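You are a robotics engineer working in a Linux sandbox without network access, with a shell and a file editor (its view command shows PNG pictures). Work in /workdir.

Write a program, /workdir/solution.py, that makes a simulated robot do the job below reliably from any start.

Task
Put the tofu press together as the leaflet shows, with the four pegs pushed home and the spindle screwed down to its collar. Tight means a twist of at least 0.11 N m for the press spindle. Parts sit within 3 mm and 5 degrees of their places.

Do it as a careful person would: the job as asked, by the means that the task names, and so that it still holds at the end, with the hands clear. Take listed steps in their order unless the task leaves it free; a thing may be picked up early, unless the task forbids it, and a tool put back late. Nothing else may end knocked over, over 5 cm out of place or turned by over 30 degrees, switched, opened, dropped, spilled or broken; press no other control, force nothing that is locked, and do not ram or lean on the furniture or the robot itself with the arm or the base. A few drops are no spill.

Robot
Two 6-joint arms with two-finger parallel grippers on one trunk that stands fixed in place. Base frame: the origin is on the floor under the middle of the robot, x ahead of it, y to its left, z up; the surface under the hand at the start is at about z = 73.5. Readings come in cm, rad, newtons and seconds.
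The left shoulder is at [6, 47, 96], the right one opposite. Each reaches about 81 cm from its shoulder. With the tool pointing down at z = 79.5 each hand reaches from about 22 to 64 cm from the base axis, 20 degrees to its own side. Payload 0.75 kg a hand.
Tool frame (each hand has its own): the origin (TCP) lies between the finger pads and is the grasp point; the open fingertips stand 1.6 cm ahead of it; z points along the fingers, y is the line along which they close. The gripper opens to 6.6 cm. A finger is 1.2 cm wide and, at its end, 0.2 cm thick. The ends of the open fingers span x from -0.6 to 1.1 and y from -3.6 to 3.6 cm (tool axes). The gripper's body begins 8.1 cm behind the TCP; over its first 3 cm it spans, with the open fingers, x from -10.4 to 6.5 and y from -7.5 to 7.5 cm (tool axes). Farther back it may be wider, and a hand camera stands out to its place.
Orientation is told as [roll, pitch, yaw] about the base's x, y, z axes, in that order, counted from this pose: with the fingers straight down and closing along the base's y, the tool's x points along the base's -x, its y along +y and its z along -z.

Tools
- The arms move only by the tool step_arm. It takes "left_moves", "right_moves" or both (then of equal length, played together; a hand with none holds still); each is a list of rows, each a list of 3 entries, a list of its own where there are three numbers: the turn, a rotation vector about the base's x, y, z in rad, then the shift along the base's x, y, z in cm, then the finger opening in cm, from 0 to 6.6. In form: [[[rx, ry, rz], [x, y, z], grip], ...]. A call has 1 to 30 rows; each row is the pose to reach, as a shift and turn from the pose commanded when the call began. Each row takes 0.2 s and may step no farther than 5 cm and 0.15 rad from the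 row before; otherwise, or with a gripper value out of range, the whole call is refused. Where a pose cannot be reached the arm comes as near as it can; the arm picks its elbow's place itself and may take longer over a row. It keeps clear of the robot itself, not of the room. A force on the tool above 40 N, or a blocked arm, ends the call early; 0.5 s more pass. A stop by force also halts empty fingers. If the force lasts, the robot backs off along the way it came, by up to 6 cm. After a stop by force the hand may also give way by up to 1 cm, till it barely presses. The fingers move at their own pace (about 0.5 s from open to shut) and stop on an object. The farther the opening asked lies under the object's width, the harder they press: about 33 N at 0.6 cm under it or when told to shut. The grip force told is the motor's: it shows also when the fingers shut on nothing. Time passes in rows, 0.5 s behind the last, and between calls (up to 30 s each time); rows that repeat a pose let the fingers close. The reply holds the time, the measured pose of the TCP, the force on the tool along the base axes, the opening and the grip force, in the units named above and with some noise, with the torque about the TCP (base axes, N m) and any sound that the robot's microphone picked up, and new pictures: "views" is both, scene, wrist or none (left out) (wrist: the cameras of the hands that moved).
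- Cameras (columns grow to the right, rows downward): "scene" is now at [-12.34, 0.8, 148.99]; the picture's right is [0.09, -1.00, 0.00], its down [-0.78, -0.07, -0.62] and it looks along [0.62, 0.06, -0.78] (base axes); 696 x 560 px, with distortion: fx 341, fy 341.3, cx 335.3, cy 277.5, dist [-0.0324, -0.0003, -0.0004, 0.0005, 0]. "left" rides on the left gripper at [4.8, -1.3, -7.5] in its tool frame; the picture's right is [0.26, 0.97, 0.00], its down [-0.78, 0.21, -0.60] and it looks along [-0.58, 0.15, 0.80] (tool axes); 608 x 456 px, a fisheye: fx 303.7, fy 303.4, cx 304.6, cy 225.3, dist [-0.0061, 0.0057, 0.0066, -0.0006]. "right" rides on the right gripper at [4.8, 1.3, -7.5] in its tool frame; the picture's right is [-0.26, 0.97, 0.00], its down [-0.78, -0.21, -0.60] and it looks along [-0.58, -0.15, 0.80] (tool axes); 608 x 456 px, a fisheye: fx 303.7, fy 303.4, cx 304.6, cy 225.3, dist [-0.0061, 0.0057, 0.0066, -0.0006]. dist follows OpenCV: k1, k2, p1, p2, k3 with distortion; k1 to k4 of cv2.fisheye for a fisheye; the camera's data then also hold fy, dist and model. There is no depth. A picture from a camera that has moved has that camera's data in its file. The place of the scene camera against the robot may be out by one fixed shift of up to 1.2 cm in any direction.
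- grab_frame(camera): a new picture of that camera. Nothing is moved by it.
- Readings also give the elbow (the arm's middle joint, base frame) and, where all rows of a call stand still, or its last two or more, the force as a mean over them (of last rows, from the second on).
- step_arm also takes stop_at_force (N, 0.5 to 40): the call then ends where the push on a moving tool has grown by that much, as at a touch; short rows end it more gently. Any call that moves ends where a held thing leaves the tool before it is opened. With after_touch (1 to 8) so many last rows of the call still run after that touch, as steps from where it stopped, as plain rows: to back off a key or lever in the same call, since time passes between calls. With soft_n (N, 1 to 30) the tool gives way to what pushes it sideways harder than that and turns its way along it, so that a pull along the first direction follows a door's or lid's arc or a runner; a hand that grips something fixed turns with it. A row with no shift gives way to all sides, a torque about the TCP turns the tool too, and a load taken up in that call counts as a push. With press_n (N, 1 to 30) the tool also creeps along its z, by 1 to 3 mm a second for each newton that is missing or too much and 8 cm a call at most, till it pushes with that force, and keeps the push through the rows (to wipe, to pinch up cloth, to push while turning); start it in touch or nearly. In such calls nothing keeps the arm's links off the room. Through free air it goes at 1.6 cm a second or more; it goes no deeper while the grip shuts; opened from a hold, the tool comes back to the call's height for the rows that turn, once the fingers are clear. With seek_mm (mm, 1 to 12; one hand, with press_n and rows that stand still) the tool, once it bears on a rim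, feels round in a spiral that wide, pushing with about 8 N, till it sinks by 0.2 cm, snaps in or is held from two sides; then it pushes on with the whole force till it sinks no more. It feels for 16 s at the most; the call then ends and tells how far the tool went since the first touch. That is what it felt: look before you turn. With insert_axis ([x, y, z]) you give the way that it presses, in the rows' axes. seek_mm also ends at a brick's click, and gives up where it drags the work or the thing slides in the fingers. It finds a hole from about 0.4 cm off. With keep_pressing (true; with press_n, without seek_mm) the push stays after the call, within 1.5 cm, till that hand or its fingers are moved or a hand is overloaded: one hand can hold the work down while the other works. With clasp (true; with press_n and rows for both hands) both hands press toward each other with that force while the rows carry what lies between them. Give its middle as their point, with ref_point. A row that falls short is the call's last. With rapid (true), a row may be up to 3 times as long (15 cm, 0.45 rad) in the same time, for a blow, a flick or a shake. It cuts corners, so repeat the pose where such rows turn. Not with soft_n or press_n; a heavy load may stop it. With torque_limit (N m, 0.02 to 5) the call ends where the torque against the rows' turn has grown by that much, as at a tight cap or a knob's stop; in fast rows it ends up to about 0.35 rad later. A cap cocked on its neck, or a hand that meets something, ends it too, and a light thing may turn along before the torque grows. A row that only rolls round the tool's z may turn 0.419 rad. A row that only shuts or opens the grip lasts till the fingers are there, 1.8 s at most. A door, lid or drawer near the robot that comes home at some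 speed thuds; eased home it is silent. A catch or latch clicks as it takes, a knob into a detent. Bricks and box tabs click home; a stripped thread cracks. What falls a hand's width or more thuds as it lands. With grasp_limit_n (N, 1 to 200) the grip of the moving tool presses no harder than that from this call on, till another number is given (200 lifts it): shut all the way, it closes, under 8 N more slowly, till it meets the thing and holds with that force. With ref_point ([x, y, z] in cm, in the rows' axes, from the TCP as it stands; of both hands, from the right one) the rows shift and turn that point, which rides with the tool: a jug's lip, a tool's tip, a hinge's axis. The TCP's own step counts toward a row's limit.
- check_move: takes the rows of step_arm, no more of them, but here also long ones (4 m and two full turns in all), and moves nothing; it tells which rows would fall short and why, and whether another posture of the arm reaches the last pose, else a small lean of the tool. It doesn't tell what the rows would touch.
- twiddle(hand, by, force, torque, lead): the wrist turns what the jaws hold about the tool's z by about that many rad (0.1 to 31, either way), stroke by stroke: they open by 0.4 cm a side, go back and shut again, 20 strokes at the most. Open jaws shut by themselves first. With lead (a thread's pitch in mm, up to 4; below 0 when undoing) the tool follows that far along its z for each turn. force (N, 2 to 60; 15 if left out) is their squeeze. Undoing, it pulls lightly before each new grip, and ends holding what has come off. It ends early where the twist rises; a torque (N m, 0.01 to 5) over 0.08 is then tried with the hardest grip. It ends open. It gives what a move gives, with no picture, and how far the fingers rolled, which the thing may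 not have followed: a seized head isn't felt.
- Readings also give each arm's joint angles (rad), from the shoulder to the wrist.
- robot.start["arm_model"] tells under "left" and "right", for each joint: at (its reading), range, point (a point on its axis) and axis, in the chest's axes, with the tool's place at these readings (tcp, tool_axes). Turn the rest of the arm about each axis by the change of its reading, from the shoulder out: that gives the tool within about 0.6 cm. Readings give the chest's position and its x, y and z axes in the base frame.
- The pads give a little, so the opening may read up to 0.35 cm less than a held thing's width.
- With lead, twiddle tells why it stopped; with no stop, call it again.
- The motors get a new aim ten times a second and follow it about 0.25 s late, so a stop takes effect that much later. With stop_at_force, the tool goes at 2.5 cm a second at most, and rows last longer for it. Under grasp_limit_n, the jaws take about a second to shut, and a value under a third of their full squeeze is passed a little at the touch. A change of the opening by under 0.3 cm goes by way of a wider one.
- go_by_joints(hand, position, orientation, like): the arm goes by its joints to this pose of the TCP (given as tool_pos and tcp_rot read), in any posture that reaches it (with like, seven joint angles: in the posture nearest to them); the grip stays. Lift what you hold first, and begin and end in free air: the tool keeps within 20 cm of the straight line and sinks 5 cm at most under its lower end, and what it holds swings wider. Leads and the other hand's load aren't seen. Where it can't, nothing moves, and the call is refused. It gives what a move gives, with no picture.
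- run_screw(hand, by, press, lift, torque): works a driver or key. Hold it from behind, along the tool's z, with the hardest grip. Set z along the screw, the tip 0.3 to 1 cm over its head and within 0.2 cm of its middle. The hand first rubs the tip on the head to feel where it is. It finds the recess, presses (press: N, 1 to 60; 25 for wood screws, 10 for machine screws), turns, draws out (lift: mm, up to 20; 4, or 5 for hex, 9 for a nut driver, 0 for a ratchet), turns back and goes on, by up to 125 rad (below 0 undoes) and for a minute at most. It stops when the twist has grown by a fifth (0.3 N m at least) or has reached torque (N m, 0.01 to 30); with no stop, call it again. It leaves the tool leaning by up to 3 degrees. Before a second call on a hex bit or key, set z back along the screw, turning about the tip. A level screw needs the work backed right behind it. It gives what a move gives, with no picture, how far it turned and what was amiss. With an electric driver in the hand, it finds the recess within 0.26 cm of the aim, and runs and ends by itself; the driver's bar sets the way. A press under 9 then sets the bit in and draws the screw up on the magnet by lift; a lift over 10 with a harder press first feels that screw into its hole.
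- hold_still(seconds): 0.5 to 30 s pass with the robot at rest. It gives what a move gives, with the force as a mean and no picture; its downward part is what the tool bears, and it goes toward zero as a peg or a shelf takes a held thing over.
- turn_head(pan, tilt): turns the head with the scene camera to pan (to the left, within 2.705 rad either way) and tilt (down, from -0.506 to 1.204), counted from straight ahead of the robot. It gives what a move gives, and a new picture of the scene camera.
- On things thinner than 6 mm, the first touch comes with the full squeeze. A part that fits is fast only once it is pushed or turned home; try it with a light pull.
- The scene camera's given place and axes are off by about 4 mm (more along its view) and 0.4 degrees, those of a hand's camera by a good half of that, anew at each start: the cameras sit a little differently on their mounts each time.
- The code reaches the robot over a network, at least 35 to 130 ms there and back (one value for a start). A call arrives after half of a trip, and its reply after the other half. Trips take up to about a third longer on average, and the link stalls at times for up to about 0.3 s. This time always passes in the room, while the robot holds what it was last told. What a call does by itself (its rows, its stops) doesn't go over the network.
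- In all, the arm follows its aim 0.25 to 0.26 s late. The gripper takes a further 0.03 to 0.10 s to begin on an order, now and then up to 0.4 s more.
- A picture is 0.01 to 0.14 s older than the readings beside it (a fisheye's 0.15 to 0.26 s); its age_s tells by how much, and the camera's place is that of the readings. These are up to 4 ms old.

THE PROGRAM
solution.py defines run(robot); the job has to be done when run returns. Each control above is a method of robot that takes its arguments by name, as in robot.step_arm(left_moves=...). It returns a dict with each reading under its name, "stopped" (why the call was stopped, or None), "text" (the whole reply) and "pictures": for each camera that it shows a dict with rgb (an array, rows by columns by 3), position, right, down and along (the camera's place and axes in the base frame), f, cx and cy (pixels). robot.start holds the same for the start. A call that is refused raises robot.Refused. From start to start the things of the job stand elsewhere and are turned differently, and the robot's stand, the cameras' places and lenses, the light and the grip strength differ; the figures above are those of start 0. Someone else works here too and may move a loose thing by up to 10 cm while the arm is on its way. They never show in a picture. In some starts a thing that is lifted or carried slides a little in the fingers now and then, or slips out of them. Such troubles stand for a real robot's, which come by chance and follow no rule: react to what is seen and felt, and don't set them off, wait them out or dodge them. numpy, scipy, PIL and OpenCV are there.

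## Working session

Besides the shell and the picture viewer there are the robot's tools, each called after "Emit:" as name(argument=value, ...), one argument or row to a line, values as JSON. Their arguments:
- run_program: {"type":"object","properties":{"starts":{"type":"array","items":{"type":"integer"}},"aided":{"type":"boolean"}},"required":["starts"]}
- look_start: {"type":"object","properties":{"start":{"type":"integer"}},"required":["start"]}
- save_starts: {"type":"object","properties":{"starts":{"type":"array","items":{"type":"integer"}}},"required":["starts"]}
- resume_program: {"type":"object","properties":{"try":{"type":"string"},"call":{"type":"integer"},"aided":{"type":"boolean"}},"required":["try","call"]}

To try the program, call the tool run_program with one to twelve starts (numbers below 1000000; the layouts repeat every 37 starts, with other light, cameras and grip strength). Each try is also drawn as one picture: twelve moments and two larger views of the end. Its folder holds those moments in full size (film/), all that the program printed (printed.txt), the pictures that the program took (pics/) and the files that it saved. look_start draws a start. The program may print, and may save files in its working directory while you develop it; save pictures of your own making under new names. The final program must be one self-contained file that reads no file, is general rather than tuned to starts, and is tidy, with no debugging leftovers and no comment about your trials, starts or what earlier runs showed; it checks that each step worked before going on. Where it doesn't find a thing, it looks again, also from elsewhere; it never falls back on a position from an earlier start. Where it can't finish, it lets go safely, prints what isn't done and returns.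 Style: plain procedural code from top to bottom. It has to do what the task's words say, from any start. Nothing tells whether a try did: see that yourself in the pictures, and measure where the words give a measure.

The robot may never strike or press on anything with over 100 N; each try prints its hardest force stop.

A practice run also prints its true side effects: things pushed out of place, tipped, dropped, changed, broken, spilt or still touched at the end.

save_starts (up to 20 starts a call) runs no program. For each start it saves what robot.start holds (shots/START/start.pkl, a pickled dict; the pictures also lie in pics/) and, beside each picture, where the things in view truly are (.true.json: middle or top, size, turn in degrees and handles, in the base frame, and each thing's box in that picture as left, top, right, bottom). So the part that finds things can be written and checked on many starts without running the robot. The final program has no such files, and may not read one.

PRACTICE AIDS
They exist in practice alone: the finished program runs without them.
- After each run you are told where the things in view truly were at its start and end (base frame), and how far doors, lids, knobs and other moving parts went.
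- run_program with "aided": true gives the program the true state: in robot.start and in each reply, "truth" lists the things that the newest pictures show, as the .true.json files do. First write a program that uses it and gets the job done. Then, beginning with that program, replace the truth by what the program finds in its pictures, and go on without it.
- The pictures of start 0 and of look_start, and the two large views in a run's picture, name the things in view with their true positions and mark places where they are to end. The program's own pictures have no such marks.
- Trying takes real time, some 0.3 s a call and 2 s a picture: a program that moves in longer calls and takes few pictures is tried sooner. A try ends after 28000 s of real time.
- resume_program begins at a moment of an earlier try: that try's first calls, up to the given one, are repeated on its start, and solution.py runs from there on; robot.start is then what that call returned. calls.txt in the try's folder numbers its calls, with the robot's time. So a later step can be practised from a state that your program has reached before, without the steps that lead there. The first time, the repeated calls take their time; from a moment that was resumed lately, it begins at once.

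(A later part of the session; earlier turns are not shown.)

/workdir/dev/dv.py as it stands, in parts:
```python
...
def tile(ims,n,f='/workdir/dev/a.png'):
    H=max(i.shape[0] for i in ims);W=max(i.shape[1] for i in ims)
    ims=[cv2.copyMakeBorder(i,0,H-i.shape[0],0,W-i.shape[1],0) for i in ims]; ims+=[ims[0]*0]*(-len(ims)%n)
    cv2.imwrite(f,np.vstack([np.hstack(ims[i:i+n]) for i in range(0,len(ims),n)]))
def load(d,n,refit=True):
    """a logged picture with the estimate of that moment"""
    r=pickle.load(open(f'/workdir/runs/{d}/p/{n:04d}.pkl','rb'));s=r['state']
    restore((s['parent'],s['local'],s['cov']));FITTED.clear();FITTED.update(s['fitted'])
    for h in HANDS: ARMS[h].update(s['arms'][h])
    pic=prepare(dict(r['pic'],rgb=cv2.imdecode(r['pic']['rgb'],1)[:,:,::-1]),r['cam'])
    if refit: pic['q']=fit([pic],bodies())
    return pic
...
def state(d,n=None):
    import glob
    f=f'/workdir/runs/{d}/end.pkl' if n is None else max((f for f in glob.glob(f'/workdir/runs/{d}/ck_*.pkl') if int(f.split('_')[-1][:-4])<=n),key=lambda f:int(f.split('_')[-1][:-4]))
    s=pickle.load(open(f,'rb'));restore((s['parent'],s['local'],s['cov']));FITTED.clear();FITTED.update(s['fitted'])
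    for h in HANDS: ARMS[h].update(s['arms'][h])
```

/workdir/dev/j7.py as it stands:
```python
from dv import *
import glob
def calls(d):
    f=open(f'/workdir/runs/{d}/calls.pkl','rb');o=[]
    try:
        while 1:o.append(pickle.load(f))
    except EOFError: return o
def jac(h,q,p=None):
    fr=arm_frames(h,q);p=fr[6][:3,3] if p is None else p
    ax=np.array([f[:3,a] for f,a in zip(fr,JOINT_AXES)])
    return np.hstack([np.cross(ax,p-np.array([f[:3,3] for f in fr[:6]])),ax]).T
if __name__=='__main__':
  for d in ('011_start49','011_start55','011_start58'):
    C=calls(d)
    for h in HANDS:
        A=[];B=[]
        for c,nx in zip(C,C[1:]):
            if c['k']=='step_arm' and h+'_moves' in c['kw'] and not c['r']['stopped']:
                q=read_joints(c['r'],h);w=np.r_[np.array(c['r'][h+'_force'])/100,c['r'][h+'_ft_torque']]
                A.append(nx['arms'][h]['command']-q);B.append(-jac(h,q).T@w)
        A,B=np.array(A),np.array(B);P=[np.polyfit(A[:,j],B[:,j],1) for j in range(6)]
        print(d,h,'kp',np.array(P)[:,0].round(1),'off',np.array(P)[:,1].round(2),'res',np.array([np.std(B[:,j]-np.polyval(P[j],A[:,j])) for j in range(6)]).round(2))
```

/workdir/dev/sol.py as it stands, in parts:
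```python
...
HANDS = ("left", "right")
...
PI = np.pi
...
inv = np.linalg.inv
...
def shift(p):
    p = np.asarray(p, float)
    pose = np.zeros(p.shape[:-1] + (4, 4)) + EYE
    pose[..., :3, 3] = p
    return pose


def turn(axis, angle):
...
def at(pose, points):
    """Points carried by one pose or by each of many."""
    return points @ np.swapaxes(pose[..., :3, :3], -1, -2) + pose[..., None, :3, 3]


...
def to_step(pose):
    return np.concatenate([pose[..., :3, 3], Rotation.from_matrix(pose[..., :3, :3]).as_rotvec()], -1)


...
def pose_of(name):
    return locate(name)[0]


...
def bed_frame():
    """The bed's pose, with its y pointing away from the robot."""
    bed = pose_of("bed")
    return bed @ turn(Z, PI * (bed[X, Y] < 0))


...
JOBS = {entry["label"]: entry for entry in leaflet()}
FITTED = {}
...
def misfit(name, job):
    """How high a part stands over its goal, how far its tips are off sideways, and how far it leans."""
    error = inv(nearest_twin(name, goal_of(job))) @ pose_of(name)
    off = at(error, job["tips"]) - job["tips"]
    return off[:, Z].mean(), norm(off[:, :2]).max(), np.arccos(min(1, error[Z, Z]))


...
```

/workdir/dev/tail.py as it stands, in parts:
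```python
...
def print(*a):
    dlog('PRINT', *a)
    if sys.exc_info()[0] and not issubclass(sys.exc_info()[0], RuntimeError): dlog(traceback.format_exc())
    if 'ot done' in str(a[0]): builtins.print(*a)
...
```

```bash
cd /workdir/dev; python sm.py '011*42*' '011*49*' | cut -c1-330 | grep -v "tig spindle"
```

```text
== 011_start42

25 t40 dra making room: SLIDbed
53 t95 fit left upright: Gr60=5.25 .....1.1 ...0.1 S2.60 P2.10 P1.37 P0.29 P0.03 =0.02 
107 t155 fit right upright: Gr49=5.78 .....2.0 .0.4 S3.05 P2.04 P0.36 P0.05 =0.07 
157 t213 fit lower left peg: Gr0 Gl54=7.65 ...0.7 S4.14 P3.28 P1.78 P0.20 P0.04 =0.04 
219 t287 fit lower right peg: Gr0 Gl30=7.53 ...1.2 .0.5 S4.62 ~r4.47 ^.....1.1 S4.63 ~r4.23 P3.79 P3.02 P1.57 P1.30 ~P0.80 ~P0.39 ~P0.01 =0.16  ! it is not home yet
327 t422 fit left slat: Gr29=3.26 ....0.4 S0.49 P0.02 =0.01 
364 t471 fit right slat: Gr29=2.38 ....0.8 S0.54 P0.02 =0.03 
399 t510 fit far long side: Gl38=3.48 .....1.4 ..0.1 S0.09 P0.01 =0.01 
442 t565 fit near long side: Gl19=2.91 ..0.4 S0.36 P0.32 ~P0.01 =0.00 
482 t622 fit left short side: Gl39=9.19 .....1.0 ..0.7 S5.21 P4.34 P2.72 P1.39 P0.08 =0.04 
537 t680 fit right short side: Gl49 Gr60=8.88 ..0.3 S5.25 P4.37 P2.79 P1.26 P0.00 =0.02 
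600 t753 fit lid: Gl29 ! lid has slipped out of le Gl29=6.50 ....3.6 ....3.3  ! left arm cannot reach ! grasp does not suit yet ! lid is no longer where it was Gr40=6.79 ..0.6 ..0.4 S3.72 P2.75 P1.07 P0.02 C0.03 C0.04 C0.01 C0.03 C0.03 =0.03 
762 t960 fit block: Gr29=3.47 .....0.4 S0.47 P0.07 C0.06 C0.06 =0.05 
807 t1014 fit beam: Gl29=3.50 .....17.8 ...0.6 S4.46 ~r4.11 ^.....0.6 .0.4 S3.62 P2.55 P1.34 P0.55 P0.52 ~P0.53 ~P0.73 ^...1.1 ...0.9 S4.18 P4.14 ~P3.93 ~P3.64 ^.....2.6 ..0.7 S3.87 P3.06 P1.87 P1.08 P0.89 ~P0.77 ~P0.84  ! it is not home yet=7.42 .....0.4 S4.05 P3.52 P2.85 P1.95 P1.34 P0.99 P0.74 ~P0.80 ~P0.83 ^....0.4 ....0.9 .
1099 t1318 fit upper left peg: Gr0 Gl76=6.17 ..0.4 S3.22 P2.51 P1.03 P0.15 P0.10 =0.30  ! it is not home yet=0.31  Gl15P0.08 =0.19  ! it is not home yet
1185 t1412 fit lower right peg:=0.29  Gr63P0.00 =0.00 
1208 t1438 fit upper right peg: Gr0 Gl50=6.04 ....1.1 .0.6 S3.62 ~r3.27 P3.13 ~P2.38 ~P2.03 ~P1.75 ^.....1.1 S3.81 ~r3.35 P2.77 P2.31 P1.67 P0.72 P0.42 ~P-0.03 =0.14  ! it is not home yet
1334 t1598 fit spindle: Gr40=7.54 ..0.4 S4.41 P3.88 P2.67 P2.04 =2.02 
1379 t1649 fit upper left peg: Gl4P-0.03 =0.05 
1419 t1718 fit upper right peg: Gr15P-0.22 =0.30  ! it is not home yet=0.29  Gr15P-0.12 =0.09 
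1465 t1765 fit left upright: ! upright is out of reach ! upright is out of reach ! upright is out of reach ! upright is out of reach ! upright is out of reach ! upright is out of reach ! upright is out of reach ! upright is out of reach
== 011_start49

25 t42 fit left upright: Gr70=5.11 .....1.0 ....0.9 .0.6 S3.19 P3.36 ^.....0.6 ....1.6 ..0.9 S3.63 ~r3.49 ^..0.6 S3.20 P3.06 ~P3.02 ~P2.70 ^.....1.8 ...1.6 ....0.7 S2.73 P2.35 P1.35 P0.46 P0.20 ~P0.29 ~P0.13 =0.01 
194 t249 fit right upright: Gr30=6.06 ...0.5 S2.96 P1.92 P0.34 P0.10 =0.10 
240 t310 fit lower left peg: Gr0 ! left arm finds no clear way Gl65=7.22 ..0.2 S4.03 P3.18 P1.60 P0.09 P0.05 =0.05 
302 t383 fit lower right peg: Gr14 Gl28=7.60 ....0.8 S4.59 ~r4.66 ^..0.5 S4.63 ~r4.74 ^..1.2 .1.4 S4.64 ~r4.47 ^..2.1 S4.26 P3.45 P1.91 P0.35 P0.02 =0.02 
425 t528 fit left slat: Gr40=2.64 ..1.0 ....0.9 ...0.2 S0.72 P0.04 P0.03 =0.03 
477 t591 fit right slat: SLIDslat Gr30=3.37 ..0.5 S0.45 P0.03 =0.04 
538 t677 fit far long side: Gl29=2.60 ....0.5 S0.31 P0.05 =0.02 
575 t724 fit near long side: Gl10=2.93 .....0.8 S0.07 P0.04 =0.04 
612 t773 fit left short side: Gl38=8.64 ....0.5 S5.42 P4.55 P2.83 P1.10 P0.04 =0.03 
660 t827 fit right short side: Gl40=7.67 ....0.6 S5.53 P5.26 ~P5.34 ~P5.38 ^..0.6 S5.53 P5.25 ~P4.47 ~P3.74 ~P3.80 ~P3.91 ^...0.2 S5.27 P5.10 ~P4.75 ~P4.62 ~P4.33 ^.....1.9 S5.36 P5.30 ~P4.89 ~P4.68 ~P4.02 ~P3.73  ! it is not home yet=8.75 .....0.7 ...0.3 S5.59 P5.30 ~P5.12 ~P4.57 ~P4.68 ^..0.9 .1.1 ....0.7 S5.45 P5.17 ~P4.43 ~P
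958 t1141 fit lid: Gl20=6.51 ....0.3 S3.77 P3.40 P2.91 P1.83 P0.68 P0.27 P0.39 ~P0.13 C0.10 C0.08 C0.09 C0.55 C0.05 =0.04 
1038 t1212 fit block: Gr30=3.14 ...0.6 S0.40 P0.06 =0.06 
1074 t1262 fit beam: Gl40=5.60 ....0.7 S4.05 P3.14 P1.46 P0.09 P0.09 =0.08 
1123 t1322 fit upper left peg: Gr0 Gl108=6.35 ...0.6 S3.48 P2.45 P1.08 P-0.02 =0.07 
1183 t1401 fit upper right peg: Gr17 Gl65=6.42 ....1.2 .0.3 S3.80 ~r3.17 P2.85 ~P1.83 ~P1.09 ~P0.08 ~P-0.01 =0.09 
1263 t1502 fit spindle: Gr39=7.58 ...0.4 S4.25 P3.50 P2.03 P2.04 =2.04 
1500 t1872 fit lower left peg: Gl54P-0.01 =0.01 
1524 t1908 fit lower right peg: Gr55P-0.03 =0.00 
1547 t1930 fit upper left peg: Gl6P0.75 ~P0.10 ~P-0.00 =0.10 
1581 t1978 fit upper right peg: Gr16 END 15 wall 6442 cpu 185
```

```bash
cd /workdir/dev; W=200 ./lg 011_start42 1440 1466 'LOOK|REGAIN' | head -12; cat > /tmp/a.py <<'E'
import sys;sys.path.insert(0,'/workdir/dev')
from dv import *
for n in (1099,1419,1465):
    state('011_start42',n)
    print(n,{l:np.round(misfit(nm,JOBS[l]),2).tolist() for l,nm in FITTED.items() if 'upr' in l or 'beam' in l}, [to_step(inv(bed_frame())@pose_of(u)).round(2).tolist() for u in ('upright 1','upright 2')])
E
python /tmp/a.py; W=130 ./lg 011_start42 850 885 'push_home|rub|LOOK'
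```

```text
1441 1743.6 REGAIN peg 2 True
1441 1743.6 LOOK lr 0.6s bed:130/0.76 spindle:92/0.50 peg 1:38/0.63 peg 2:65/0.75 peg 3:28/0.74 bed [-5.28 -3.1 111.66] mis[-0.29 -0.12 0.3][-1.5 4.9 0.9]
1446 1749.9 LOOK r 0.1s bed:99/0.80 block:50/0.52 peg 1:32/0.65 peg 2:33/0.75 bed [-5.29 -3.1 111.73] mis[-0.29 -0.12 0.29][-1.4 5. 0.9]
1450 1753.5 LOOK r 0.1s bed:95/0.76 peg 1:35/0.65 peg 2:38/0.71 bed [-5.28 -3.11 111.73] mis[-0.3 -0.11 0.29][-1.4 5.2 0.9]
1456 1758.8 REGAIN peg 2 True
1456 1758.8 LOOK lr 0.8s bed:230/0.76 spindle:100/0.54 peg 1:41/0.63 peg 2:42/0.70 peg 3:14/0.86 bed [-5.28 -3.11 111.78] mis[-0.34 -0.16 0.22][-1.8 6.3 0.9]
1460 1761.6 LOOK lr 0.2s bed:235/0.74 upright 1:26/0.55 spindle:101/0.53 peg 1:35/0.66 peg 2:38/0.72 peg 3:14/0.87 bed [-5.3 -3.13 111.84] mis[-0.05 -0.01 -0.12][0.1 0.4 -0.2]
1465 1765.2 REGAIN peg 2 True
1465 1765.2 LOOK lr 0.7s bed:252/0.75 peg 1:33/0.71 peg 2:72/0.74 peg 3:15/0.87 peg 4:10/0.60 bed [-5.3 -3.11 111.82] mis[-0.29 -0.04 0.09][-0.7 4.6 2.9]
1099 {'left upright': [0.08, 0.04, 0.01], 'right upright': [0.05, 0.04, 0.01], 'beam': [0.16, 0.19, 0.01]} [[-11.52, -0.01, 2.08, 0.01, 0.01, -3.13], [11.56, 0.03, 2.05, 0.02, -0.01, -3.14]]
1419 {'left upright': [0.06, 0.06, 0.01], 'right upright': [0.07, 0.07, 0.0], 'beam': [0.09, 0.05, 0.0]} [[-11.5, -0.03, 2.06, 0.01, -0.0, -3.13], [11.6, -0.04, 2.07, -0.0, 0.0, 3.14]]
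1465 {'right upright': [0.06, 0.05, 0.01], 'beam': [0.11, 0.07, 0.0]} [[-12.04, 0.34, 2.03, 0.05, -0.03, 3.11], [11.58, -0.04, 2.06, 0.01, -0.01, -3.14]]
 855 1092.1 LOOK lr 1.1s bed:60/0.80 beam:220/0.81 bed [-5.25 -3.99 108.07] mis[-0.58 0.29 6.02][0.7 0.1 0.3]
 863 1101.2 LOOK lr 0.2s bed:60/0.80 beam:221/0.80 bed [-5.24 -4. 108.05] mis[-0.01 -0.06 5.21][0.1 -0.1 -0.]
 867 1103.7 LOOK lr 0.2s bed:63/0.82 beam:223/0.81 bed [-5.23 -4. 108.05] mis[0.04 0.02 5.24][0.1 0.1 0.]
 871 1105.7 LOOK lr 0.2s bed:64/0.82 beam:226/0.80 bed [-5.23 -4.03 108.07] mis[-0.06 -0.08 3.62][-0.2 -0.4 0.]
 872 1107.1 push_home.glide l n2 e[-0.13 0.26 -0.17] F[9.1,-7.0,2.0] mis[-0.3 -0.02 2.54][0.3 0.2 0.2]
 875 1107.9 LOOK lr 0.2s bed:66/0.80 beam:217/0.79 bed [-5.24 -3.99 108.04] mis[-0.12 -0.05 2.55][0.2 0. 0.]
 876 1109.5 push_home.glide l n3 e[-0.19 0.11 0.38] F[6.6,-8.1,2.0] mis[-0.15 -0.11 1.36][0.5 -0.6 0.3]
 879 1110.3 LOOK lr 0.2s bed:76/0.76 beam:173/0.81 bed [-5.23 -4. 108.2] mis[-0.11 -0.07 1.34][0.3 -0.6 -0.]
 880 1111.9 push_home.glide l n3 e[-0.1 0.06 0.78] F[6.2,-5.8,2.0] mis[-0.06 -0.03 0.57][0.9 -1. 0.4]
 883 1112.7 LOOK lr 0.2s bed:73/0.79 beam:186/0.80 bed [-5.23 -4.02 108.24] mis[-0.07 -0.01 0.55][0.9 -1. 0.2]
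 884 1114.0 push_home.glide l n2 e[-0.14 0.09 0.88] F[-3.9,3.4,-0.7] mis[-0.1 -0.06 0.54][0.8 -0.9 0.4]
```

```bash
cd /workdir/dev; cat > q13.py <<'E'
from j7 import *
for d in sys.argv[1:]:
  for d in sorted(os.path.basename(p) for p in glob.glob(f'/workdir/runs/{d}')):
    last={};out={}
    for c in calls(d):
        T=c['r'].get('truth') or []
        T=T['things'] if isinstance(T,dict) else T
        b=[t for t in T if t['name']=='press bed']
        if not b: continue
        B=shift(b[0]['centre'])@turn(Z,np.radians(b[0]['yaw']));fl=B[0,1]<0;B=B@turn(Z,PI*fl)
        for t in T:
            if t['name']=='locking peg':
                p=at(inv(B),np.array([t['centre']]))[0]
                if abs(abs(p[0])-11.5)<.5 and abs(p[1]+1)<.7:
                    k=('U' if p[2]>8 else 'L')+('r' if p[0]>0 else 'l');v=(round(-.6-p[1],1),round((t['yaw']-b[0]['yaw']+45)%90-45),t.get('tilt'))
                    if k not in last or abs(v[0]-last[k][0])>.15 or abs(v[1]-last[k][1])>1: out.setdefault(k,[]).append(f"{c['n']}:{v[0]:.1f}/{v[1]}");last[k]=v;ex=t
    for k,v in out.items(): print(d[-2:],k,' '.join(v)[:420])
print(ex)
E
python q13.py '011*42' '011*49' '011*5[68]'
```

```text
42 Ll 207:0.3/1 211:0.1/1 823:0.1/-1 1520:0.3/0 1595:0.5/1
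42 Lr 308:0.9/3 313:0.4/3 318:0.0/1 324:0.2/-2 885:0.4/-3 888:0.2/-3 893:0.4/-3 972:0.2/-2 1017:0.4/-3 1196:0.2/-3 1200:0.1/0 1515:0.3/-1 1581:0.4/1
42 Ul 1144:1.0/0 1148:-0.1/0 1153:-0.3/0 1156:0.1/-5 1176:-0.3/0 1180:0.0/-4 1325:0.2/-4 1329:0.1/-6 1371:0.1/-14 1397:-0.3/4 1401:0.0/-15 1429:0.1/-17 1457:-0.1/-13 1461:0.0/-16 1501:0.0/-14 1503:0.1/-16 1508:-0.2/-11 1509:0.2/-16 1514:-0.1/-11 1515:0.2/-15 1520:-0.1/-10 1521:0.2/-15 1526:-0.0/-11 1527:0.2/-15 1532:-0.2/-11 1533:0.2/-15 1538:0.1/-13 1539:-0.1/-10 1540:0.2/-15 1545:-0.1/-10 1546:0.3/-15 1550:0.1/-13 1551:-
42 Ur 1316:0.4/-1 1320:0.2/-1 1324:-0.0/-1 1328:-0.2/-1 1329:0.0/-3 1330:0.1/4 1371:-0.0/2 1375:0.2/3 1428:0.2/-2 1433:-0.3/-3 1437:-0.1/2 1438:0.3/4 1452:0.1/3 1457:-0.3/-3 1461:0.1/3 1482:-0.3/2 1483:0.1/4 1489:-0.2/3 1490:0.1/4 1496:-0.2/-1 1497:0.1/4 1501:0.3/3 1502:-0.2/1 1503:0.2/3 1508:-0.0/-1 1509:0.3/3 1514:-0.2/2 1515:0.3/5 1520:0.1/2 1521:0.4/5 1526:-0.1/0 1527:0.3/5 1532:-0.0/2 1533:0.3/5 1539:-0.0/1 1540:0.3/4
49 Ll 290:0.2/0 417:-0.0/0 1428:0.2/0 1516:-0.0/0 1559:0.2/0
49 Lr 413:0.2/1 1244:0.2/-1 1559:-0.0/1 1577:0.2/0
49 Ul 1171:0.7/1 1179:-0.1/0 1259:-0.0/-2 1342:-0.0/0 1366:0.2/0 1367:-0.0/0 1374:0.2/0 1399:0.4/1 1416:0.4/-1 1433:0.5/1 1439:0.5/-1 1445:0.3/0 1447:0.5/0 1470:0.2/-1 1471:0.5/-1 1476:0.3/-1 1477:0.5/-1 1483:0.3/-1 1484:0.5/-1 1558:0.5/-3 1559:1.1/-1 1563:0.4/0 1567:0.1/0 1568:-0.1/0 1577:-0.1/-2 1578:0.2/-2
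49 Ur 1245:1.1/9 1249:0.7/8 1250:0.3/9 1251:0.1/9 1254:-0.2/4 1259:0.1/15 1337:0.2/13 1360:0.2/15 1366:0.2/13 1404:0.3/11 1405:0.2/13 1416:0.3/11 1439:0.2/15 1445:0.1/12 1446:0.2/15 1464:0.3/13 1465:0.3/15 1470:0.6/12 1471:0.3/12 1476:0.5/9 1477:0.3/12 1483:0.1/1 1484:0.2/13 1559:0.2/17 1563:-0.1/11 1567:0.1/14 1569:0.1/12 1572:-0.1/7 1577:0.1/12 1578:0.3/16 1590:0.3/14 1595:-0.3/2
56 Ll 244:0.2/0 248:0.0/0 265:0.1/2 271:0.0/0 548:0.2/0 1387:0.3/2 1393:0.1/1
56 Lr 381:0.6/2 385:0.0/2 1417:0.0/0 1421:0.0/2
56 Ul 1013:0.6/1 1017:-0.3/1 1021:0.1/-1 1076:-0.1/-1 1080:0.1/-1 1092:-0.1/0 1096:0.1/0 1148:0.2/2 1149:-0.1/1 1153:0.2/0 1185:-0.1/0 1189:0.1/0 1213:0.3/0 1223:0.3/-4 1241:0.4/-2 1272:0.6/-1 1279:0.7/-3 1283:0.7/-1 1285:0.7/-3 1301:0.9/-2 1308:0.7/-1 1314:0.9/-1 1323:1.0/-4 1346:0.8/-5 1352:0.9/-2 1393:1.1/-1 1439:0.9/-1 1444:1.1/-1 1466:-0.1/-1 1467:0.1/-1
56 Ur 1088:0.4/0 1092:-0.3/1 1096:0.0/2 1148:0.2/4 1149:0.0/4 1190:-0.0/1 1218:0.2/1 1229:0.1/-1 1230:0.3/-1 1231:0.1/-1 1235:0.1/1 1236:0.4/0 1237:0.1/0 1242:0.3/0 1243:0.1/0 1248:0.3/1 1249:0.1/1 1259:0.1/-1 1260:0.3/-1 1265:0.1/-1 1272:0.3/-3 1285:0.1/-2 1314:0.3/-1 1315:0.5/-1 1316:0.2/-1 1328:0.5/-1 1329:0.2/-1 1334:0.5/-1 1335:0.2/-1 1346:0.5/-2 1347:0.2/-1 1358:0.2/2 1359:0.2/0 1434:0.2/2 1443:-0.2/1 1444:0.0/1 1462
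58 Ll 233:-0.0/0 992:0.1/2 1372:0.3/3 1401:0.2/1
58 Lr 318:0.6/1 322:0.1/1 1431:0.1/-1 1435:0.3/3 1452:0.1/0 1457:0.2/3
58 Ul 1056:0.8/0 1064:0.1/-4 1130:-0.2/-2 1134:0.1/-4 1185:0.4/-5 1187:0.2/-5 1216:0.1/-3 1240:0.3/-1 1247:0.1/-1 1252:0.2/-5 1320:0.3/-3 1334:0.3/-5 1344:0.3/-3 1357:0.1/-2 1359:0.3/-2 1371:0.0/1 1372:0.4/-2 1476:-0.3/1 1480:0.1/-3 1498:-0.2/-1 1502:0.0/-1 1520:0.2/-2
58 Ur 1126:0.5/3 1130:-0.3/3 1131:-0.3/1 1134:0.1/15 1185:0.3/14 1186:0.1/14 1223:0.3/13 1224:0.2/15 1228:0.1/13 1234:0.1/15 1235:0.3/14 1236:0.1/15 1241:0.4/14 1242:0.1/14 1247:0.3/13 1248:0.1/14 1260:0.4/13 1261:0.1/14 1266:0.4/14 1267:0.2/15 1271:-0.0/13 1272:0.3/13 1277:0.1/14 1278:0.4/13 1279:0.2/13 1284:0.4/13 1285:0.2/14 1296:0.1/10 1297:0.4/14 1302:0.2/13 1315:0.5/12 1316:0.3/12 1320:0.2/14 1321:0.4/12 1326:0.2/12 
{'name': 'locking peg', 'centre': [50.2, 17.8, 92.4], 'size': [1.6, 6.8, 1.6], 'yaw': 90.0, 'tilt': 135, 'foot_top_z': [91.0, 93.8]}
```

View /workdir/runs/011_start56/film.png

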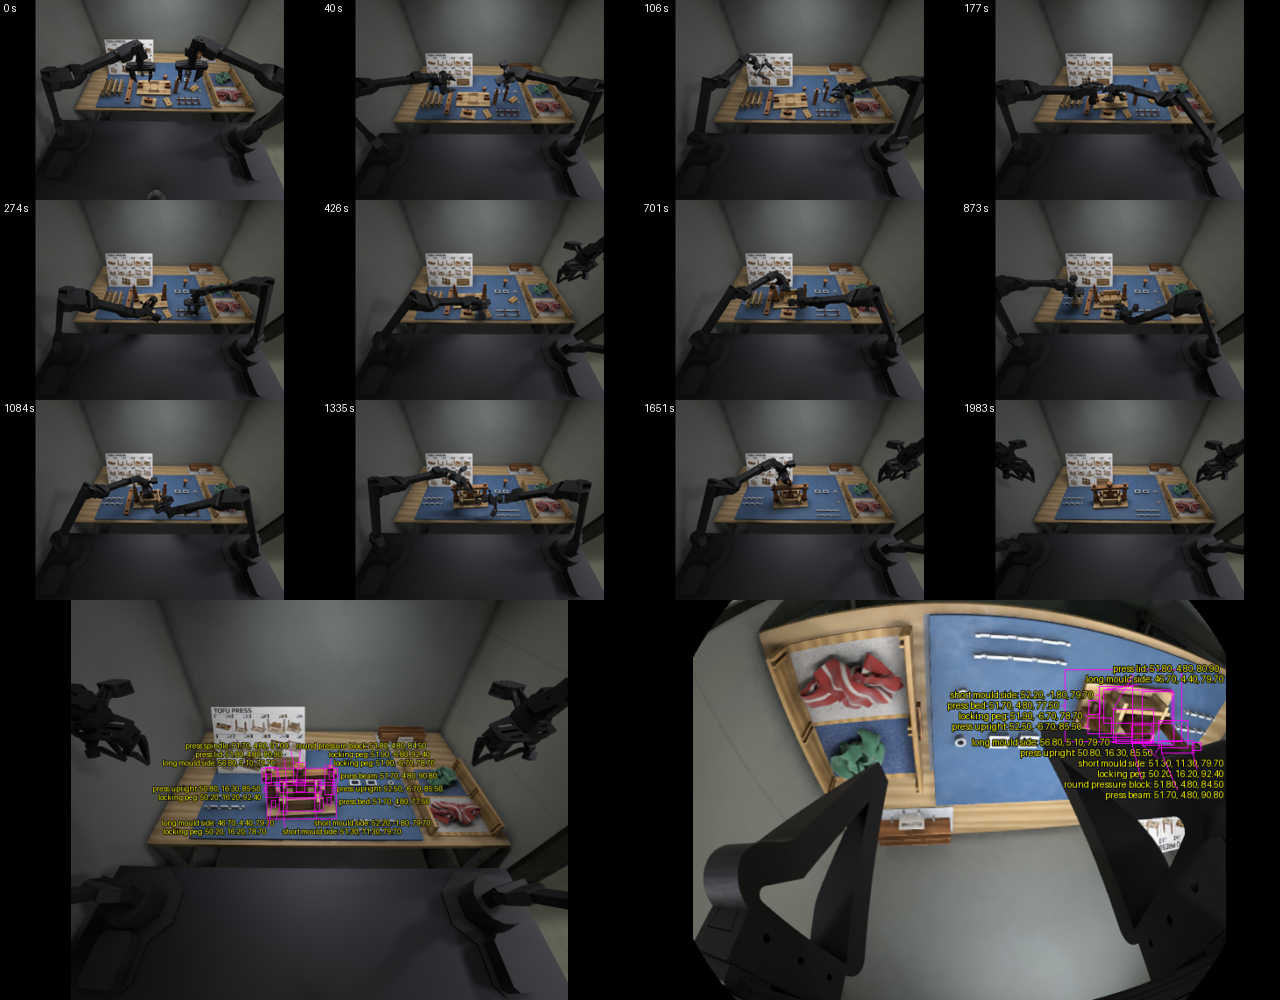

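```bash
cd /workdir; ls; ls runs/003* runs/004* | head -40; ls *.png dev/*.png /tmp/*.png 2>/dev/null
```

```text
build.py
dev
old
pics
runs
shots
solution.py
src
start0
runs/003_start0:
calls.txt
data.pkl
film
film.png
pics
printed.txt
solution.py

runs/004_start0:
calls.txt
data.pkl
film
film.png
pics
printed.txt
solution.py
dev/a.png
dev/b.png
```

```bash
cd /workdir; ls runs | head -8; ls runs/003_start0/pics runs/004_start0/pics | tr '\n' ' ' | cut -c1-900
```

```text
003_start0
004_start0
005_start1
005_start2
005_start5
005_start6
006_start0
006_start2
runs/003_start0/pics: 000_left.json 000_left.png 000_right.json 000_right.png 000_scene.json 000_scene.png 003_left.json 003_left.png 006_left.json 006_left.png 008_left.json 008_left.png 010_left.json 010_left.png 012_left.json 012_left.png 015_left.json 015_left.png 017_left.json 017_left.png 021_scene.json 021_scene.png  runs/004_start0/pics: 000_left.json 000_left.png 000_right.json 000_right.png 000_scene.json 000_scene.png 005_left.json 005_left.png 007_left.json 007_left.png 009_left.json 009_left.png 011_left.json 011_left.png 014_left.json 014_left.png 016_left.json 016_left.png 018_left.json 018_left.png 022_left.json 022_left.png 024_left.json 024_left.png 028_left.json 028_left.png 031_left.json 031_left.png 033_left.json 033_left.png 035_left.json 035_left.png 038_left.json 038_left.png 040_left.json 040_left.png 042_left.json 042_left.png 045_left.json 045_left.png 047_left
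```

```bash
cd /workdir/dev; cat > /tmp/a.py <<'E'
import sys;sys.path.insert(0,'/workdir/dev')
from dv import *
import glob
ims=[]
for f in sorted(glob.glob('/workdir/runs/004_start0/pics/*left.png'))[1:]:
    im=cv2.resize(cv2.imread(f),None,fx=.3,fy=.3,interpolation=cv2.INTER_AREA);cv2.putText(im,f[-12:-9],(3,15),0,.5,(0,255,0));ims.append(im)
tile(ims,6)
E
python /tmp/a.py
```

```text
(no output)
```

View /workdir/dev/a.png

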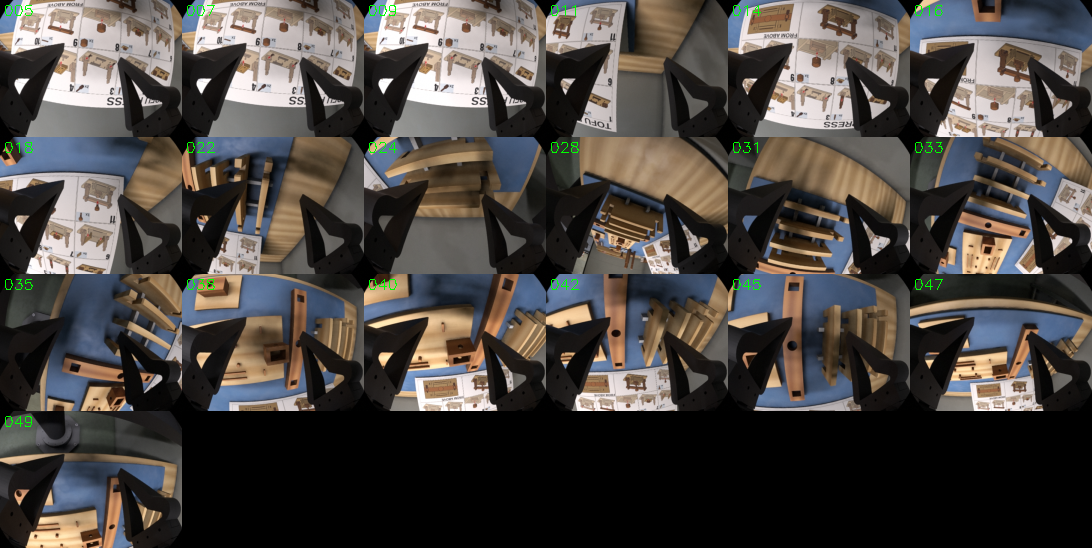

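```bash
cd /workdir/dev; cat > /tmp/a.py <<'E'
import cv2
im=cv2.imread('/workdir/runs/004_start0/pics/016_left.png')[::-1,::-1][20:370,60:608]
cv2.imwrite('/workdir/dev/a.png',cv2.resize(im,None,fx=2.2,fy=2.2,interpolation=cv2.INTER_CUBIC))
E
python /tmp/a.py
```

```text
(no output)
```

View /workdir/dev/a.png

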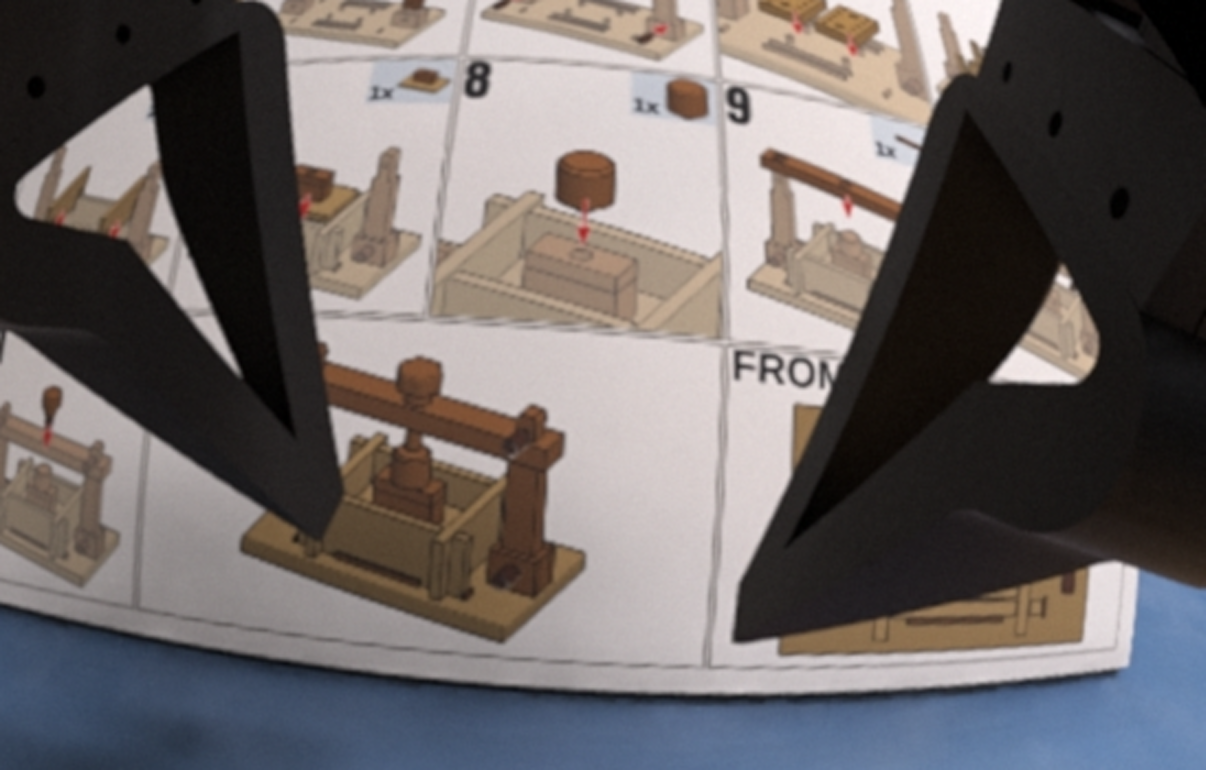

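```bash
cd /workdir/dev; cat > /tmp/a.py <<'E'
import cv2
im=cv2.imread('/workdir/runs/004_start0/pics/014_left.png')[10:140,30:250][::-1,::-1]
cv2.imwrite('/workdir/dev/a.png',cv2.resize(im,None,fx=4,fy=4,interpolation=cv2.INTER_CUBIC))
E
python /tmp/a.py
```

```text
(no output)
```

View /workdir/dev/a.png

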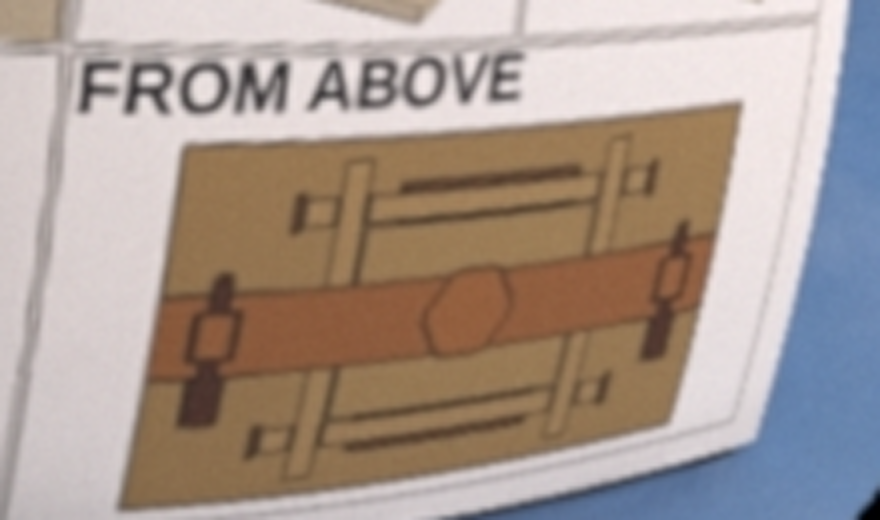

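```bash
cd /workdir/dev; cat > q14.py <<'E'
from j7 import *
for d in sys.argv[1:]:
  for d in sorted(os.path.basename(p) for p in glob.glob(f'/workdir/runs/{d}')):
    out={}
    for c in calls(d):
        T=c['r'].get('truth') or []
        b=[t for t in T if t['name']=='press bed']
        if not b or c['k']!='grab_frame' or min(c['arms'][h]['grip'] for h in HANDS)==0: continue
        B=shift(b[0]['centre'])@turn(Z,np.radians(b[0]['yaw']));fl=B[0,1]<0;B=B@turn(Z,PI*fl)
        for t in T:
            if t['name']=='locking peg':
                p=at(inv(B),np.array([t['centre']]))[0]
                if abs(abs(p[0])-11.5)<.5 and abs(p[1]+.7)<.25:
                    k=('U' if p[2]>8 else 'L')+('r' if p[0]>0 else 'l');r=np.radians(t.get('tilt',0));H=np.ptp(t.get('foot_top_z',[0,0]))
                    out.setdefault(k,[]).append((np.degrees(r),(t['yaw']-b[0]['yaw']+45)%90-45,np.degrees((H-1.6*(abs(np.cos(r))+abs(np.sin(r))))/6.8),t['centre'][2]))
    state(d)
    for k,v in out.items():
        l=dict(U='upper',L='lower')[k[0]]+dict(r=' right',l=' left')[k[1]]+' peg'
        print(d[-2:],k,len(v),'roll,yaw,droop,z',np.median(v,0).round(1),np.percentile(np.array(v)[:,2],[10,90]).round(1),'est',np.degrees((inv(bed_frame())@pose_of(FITTED[l]))[[0,2],2]).round(1) if l in FITTED else '')
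E
python q14.py '011*42' '011*49' '011*5[68]'
```

```text
42 Ll 109 roll,yaw,droop,z [165.    0.    0.3  78.6] [0.3 2.1] est [-0.  -1.8]
42 Lr 90 roll,yaw,droop,z [165.   -2.    2.   78.7] [2. 2.] est [-0.3 -2.2]
42 Ul 52 roll,yaw,droop,z [105.  -15.    4.6  92.4] [3.7 4.6] est [-0.8 -4.8]
42 Ur 44 roll,yaw,droop,z [135.    3.5   4.4  92.4] [3.7 4.5] est [-0.5 -4.5]
49 Ll 111 roll,yaw,droop,z [165.    0.    0.3  78.6] [0.3 2.9] est [-3.4 -4.8]
49 Lr 107 roll,yaw,droop,z [165.    0.    2.   78.7] [0.3 2. ] est [-0.7 -0. ]
49 Ul 31 roll,yaw,droop,z [164.   -2.    3.5  92.4] [3.1 4.4] est [-1.2 -2.9]
49 Ur 56 roll,yaw,droop,z [75.  13.   4.6 92.4] [3.7 4.6] est 
56 Ll 114 roll,yaw,droop,z [165.    0.    2.   78.7] [0.3 2. ] est [ 0.3 -1.2]
56 Lr 106 roll,yaw,droop,z [135.    3.    2.   78.7] [0.3 2. ] est [ 0.9 -1.9]
56 Ul 28 roll,yaw,droop,z [164.    0.    3.5  92.4] [3.5 4.4] est [-0.5 -3.9]
56 Ur 62 roll,yaw,droop,z [164.    1.    4.4  92.4] [3.5 4.4] est [-2.3 -2.7]
58 Ll 121 roll,yaw,droop,z [135.    0.    0.3  78.6] [0.3 2. ] est [ 0.1 -0.6]
58 Lr 117 roll,yaw,droop,z [165.    1.    2.   78.7] [0.3 2. ] est [ 0.9 -1.6]
58 Ul 49 roll,yaw,droop,z [135.   -4.    4.5  92.4] [3.7 4.5] est [ 1.6 -4.2]
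58 Ur 64 roll,yaw,droop,z [75.  14.   4.6 92.4] [4.6 4.6] est 
```

```bash
cd /workdir/dev; W=140 ./lg 011_start56 540 572 'settle|LOOK' | cut -d' ' -f1,5- | sed 's/bed:.* mis/mis/'; cat > /tmp/a.py <<'E'
import sys;sys.path.insert(0,'/workdir/dev')
from j7 import *
D=pickle.load(open('j10.pkl','rb'))
for s in D['011_start56','left']:
    if 556<=s['n']<=566: print(s['n'],s['q'].round(2),(1000*(s['cmd'][-1]-s['q'])).round(),s['way'],(1000*(s['cmd'][-1]-s['cmd'][-3])).round())
E
python /tmp/a.py
```

```text
 lr 0.7s mis[-0.15 0.07 1.7][-0.3 0. -0.3]
 l n4 e[0.01 -0.19 0.15] F[-7.3,4.6,-1.7] mis[-0.26 -0.04 1.9][-0.1 0. -0.3]
 l n4 e[0.21 0.05 0.52] F[14.9,-6.9,1.8] mis[-0.07 -0.3 1.77][-0.4 0.4 0.4]
 l n4 e[0.08 -0.07 0.38] F[1.3,0.3,-0.3] mis[-0.18 -0.17 1.64][-0.5 0.6 0.2]
 l n4 e[0.32 0.13 0.52] F[4.7,-1.6,2.7] mis[0.02 -0.42 1.78][-0.6 0.3 0.4]
 l n4 e[-0.07 0.11 0.36] F[0.8,0.3,3.0] mis[0.04 0.01 1.61][-0.2 0.2 0.]
 lr 0.2s mis[-0.07 0.39 1.1][0.4 -0.5 -0.4]
 l n4 e[0.05 -0.03 0.13] F[14.4,-7.9,3.1] mis[-0.11 -0.09 1.38][-0. 0.2 -0.3]
 l n4 e[0.27 -0.03 0.69] F[12.9,-6.0,5.1] mis[-0.16 -0.37 1.95][-0.7 0.7 0.2]
 l n4 e[-0.07 0.12 -0.38] F[4.2,-2.1,-0.7] mis[0.12 0.08 0.86][0.7 -0.5 0.]
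 l n4 e[0.42 -0.09 0.75] F[13.6,-6.9,7.1] mis[-0.22 -0.56 2.][-1.1 0.5 0.1]
 lr 0.2s mis[-0.12 0.47 0.82][0.5 -0.3 -0.5]
 l n4 e[-0.03 0.01 0.12] F[9.8,-4.9,5.8] mis[-0.04 0.02 1.37][0.4 -0.1 0.2]
 l n4 e[0.22 -0.26 0.21] F[13.2,-7.7,4.2] mis[-0.39 -0.33 1.47][-0.9 0.7 -0.]
 l n4 e[-0.27 0.07 -0.5] F[14.8,-7.8,3.9] mis[0.08 0.31 0.75][0.9 -0.5 -0.1]
 l n4 e[-0.31 0.16 -0.33] F[-16.5,11.5,1.8] mis[0.19 0.34 0.92][0.8 -0.7 -0.2]
 lr 0.2s mis[0.01 0.56 0.81][0.8 -0.3 -0.6]
 lr 0.2s mis[-0.12 0.2 0.68][-0.2 0.1 -0.5]
559 [-0.56  1.17  0.45 -0.41  1.28 -2.15] [ -9.  -3.  -0. -16.  -9.  20.] [-1. -1.  1. -1. -1.  1.] [ -18.  -57.  146.  -25. -152.   70.]
560 [-0.57  1.16  0.47 -0.41  1.24 -2.13] [ -8.   3. -11. -13.  15.   9.] [-1. -1.  1. -1. -1.  1.] [ -18.  -61.  157.  -25. -152.   70.]
561 [-0.56  1.17  0.46 -0.41  1.28 -2.14] [ -8. -10.  -1. -13.  -7.  16.] [-1. -1.  1. -1. -1.  1.] [ -18.  -59.  156.  -25. -152.   70.]
562 [-0.56  1.16  0.47 -0.41  1.27 -2.14] [ -7.  -4. -10. -17. -12.  17.] [-1. -1.  1. -1. -1.  1.] [ -18.  -63.  159.  -25. -152.   70.]Traceback (most recent call last):
  File "/tmp/a.py", line 5, in <module>
    if 556<=s['n']<=566: print(s['n'],s['q'].round(2),(1000*(s['cmd'][-1]-s['q'])).round(),s['way'],(1000*(s['cmd'][-1]-s['cmd'][-3])).round())
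                                                                                                                        ~~~~~~~~^^^^
IndexError: index -3 is out of bounds for axis 0 with size 2
```

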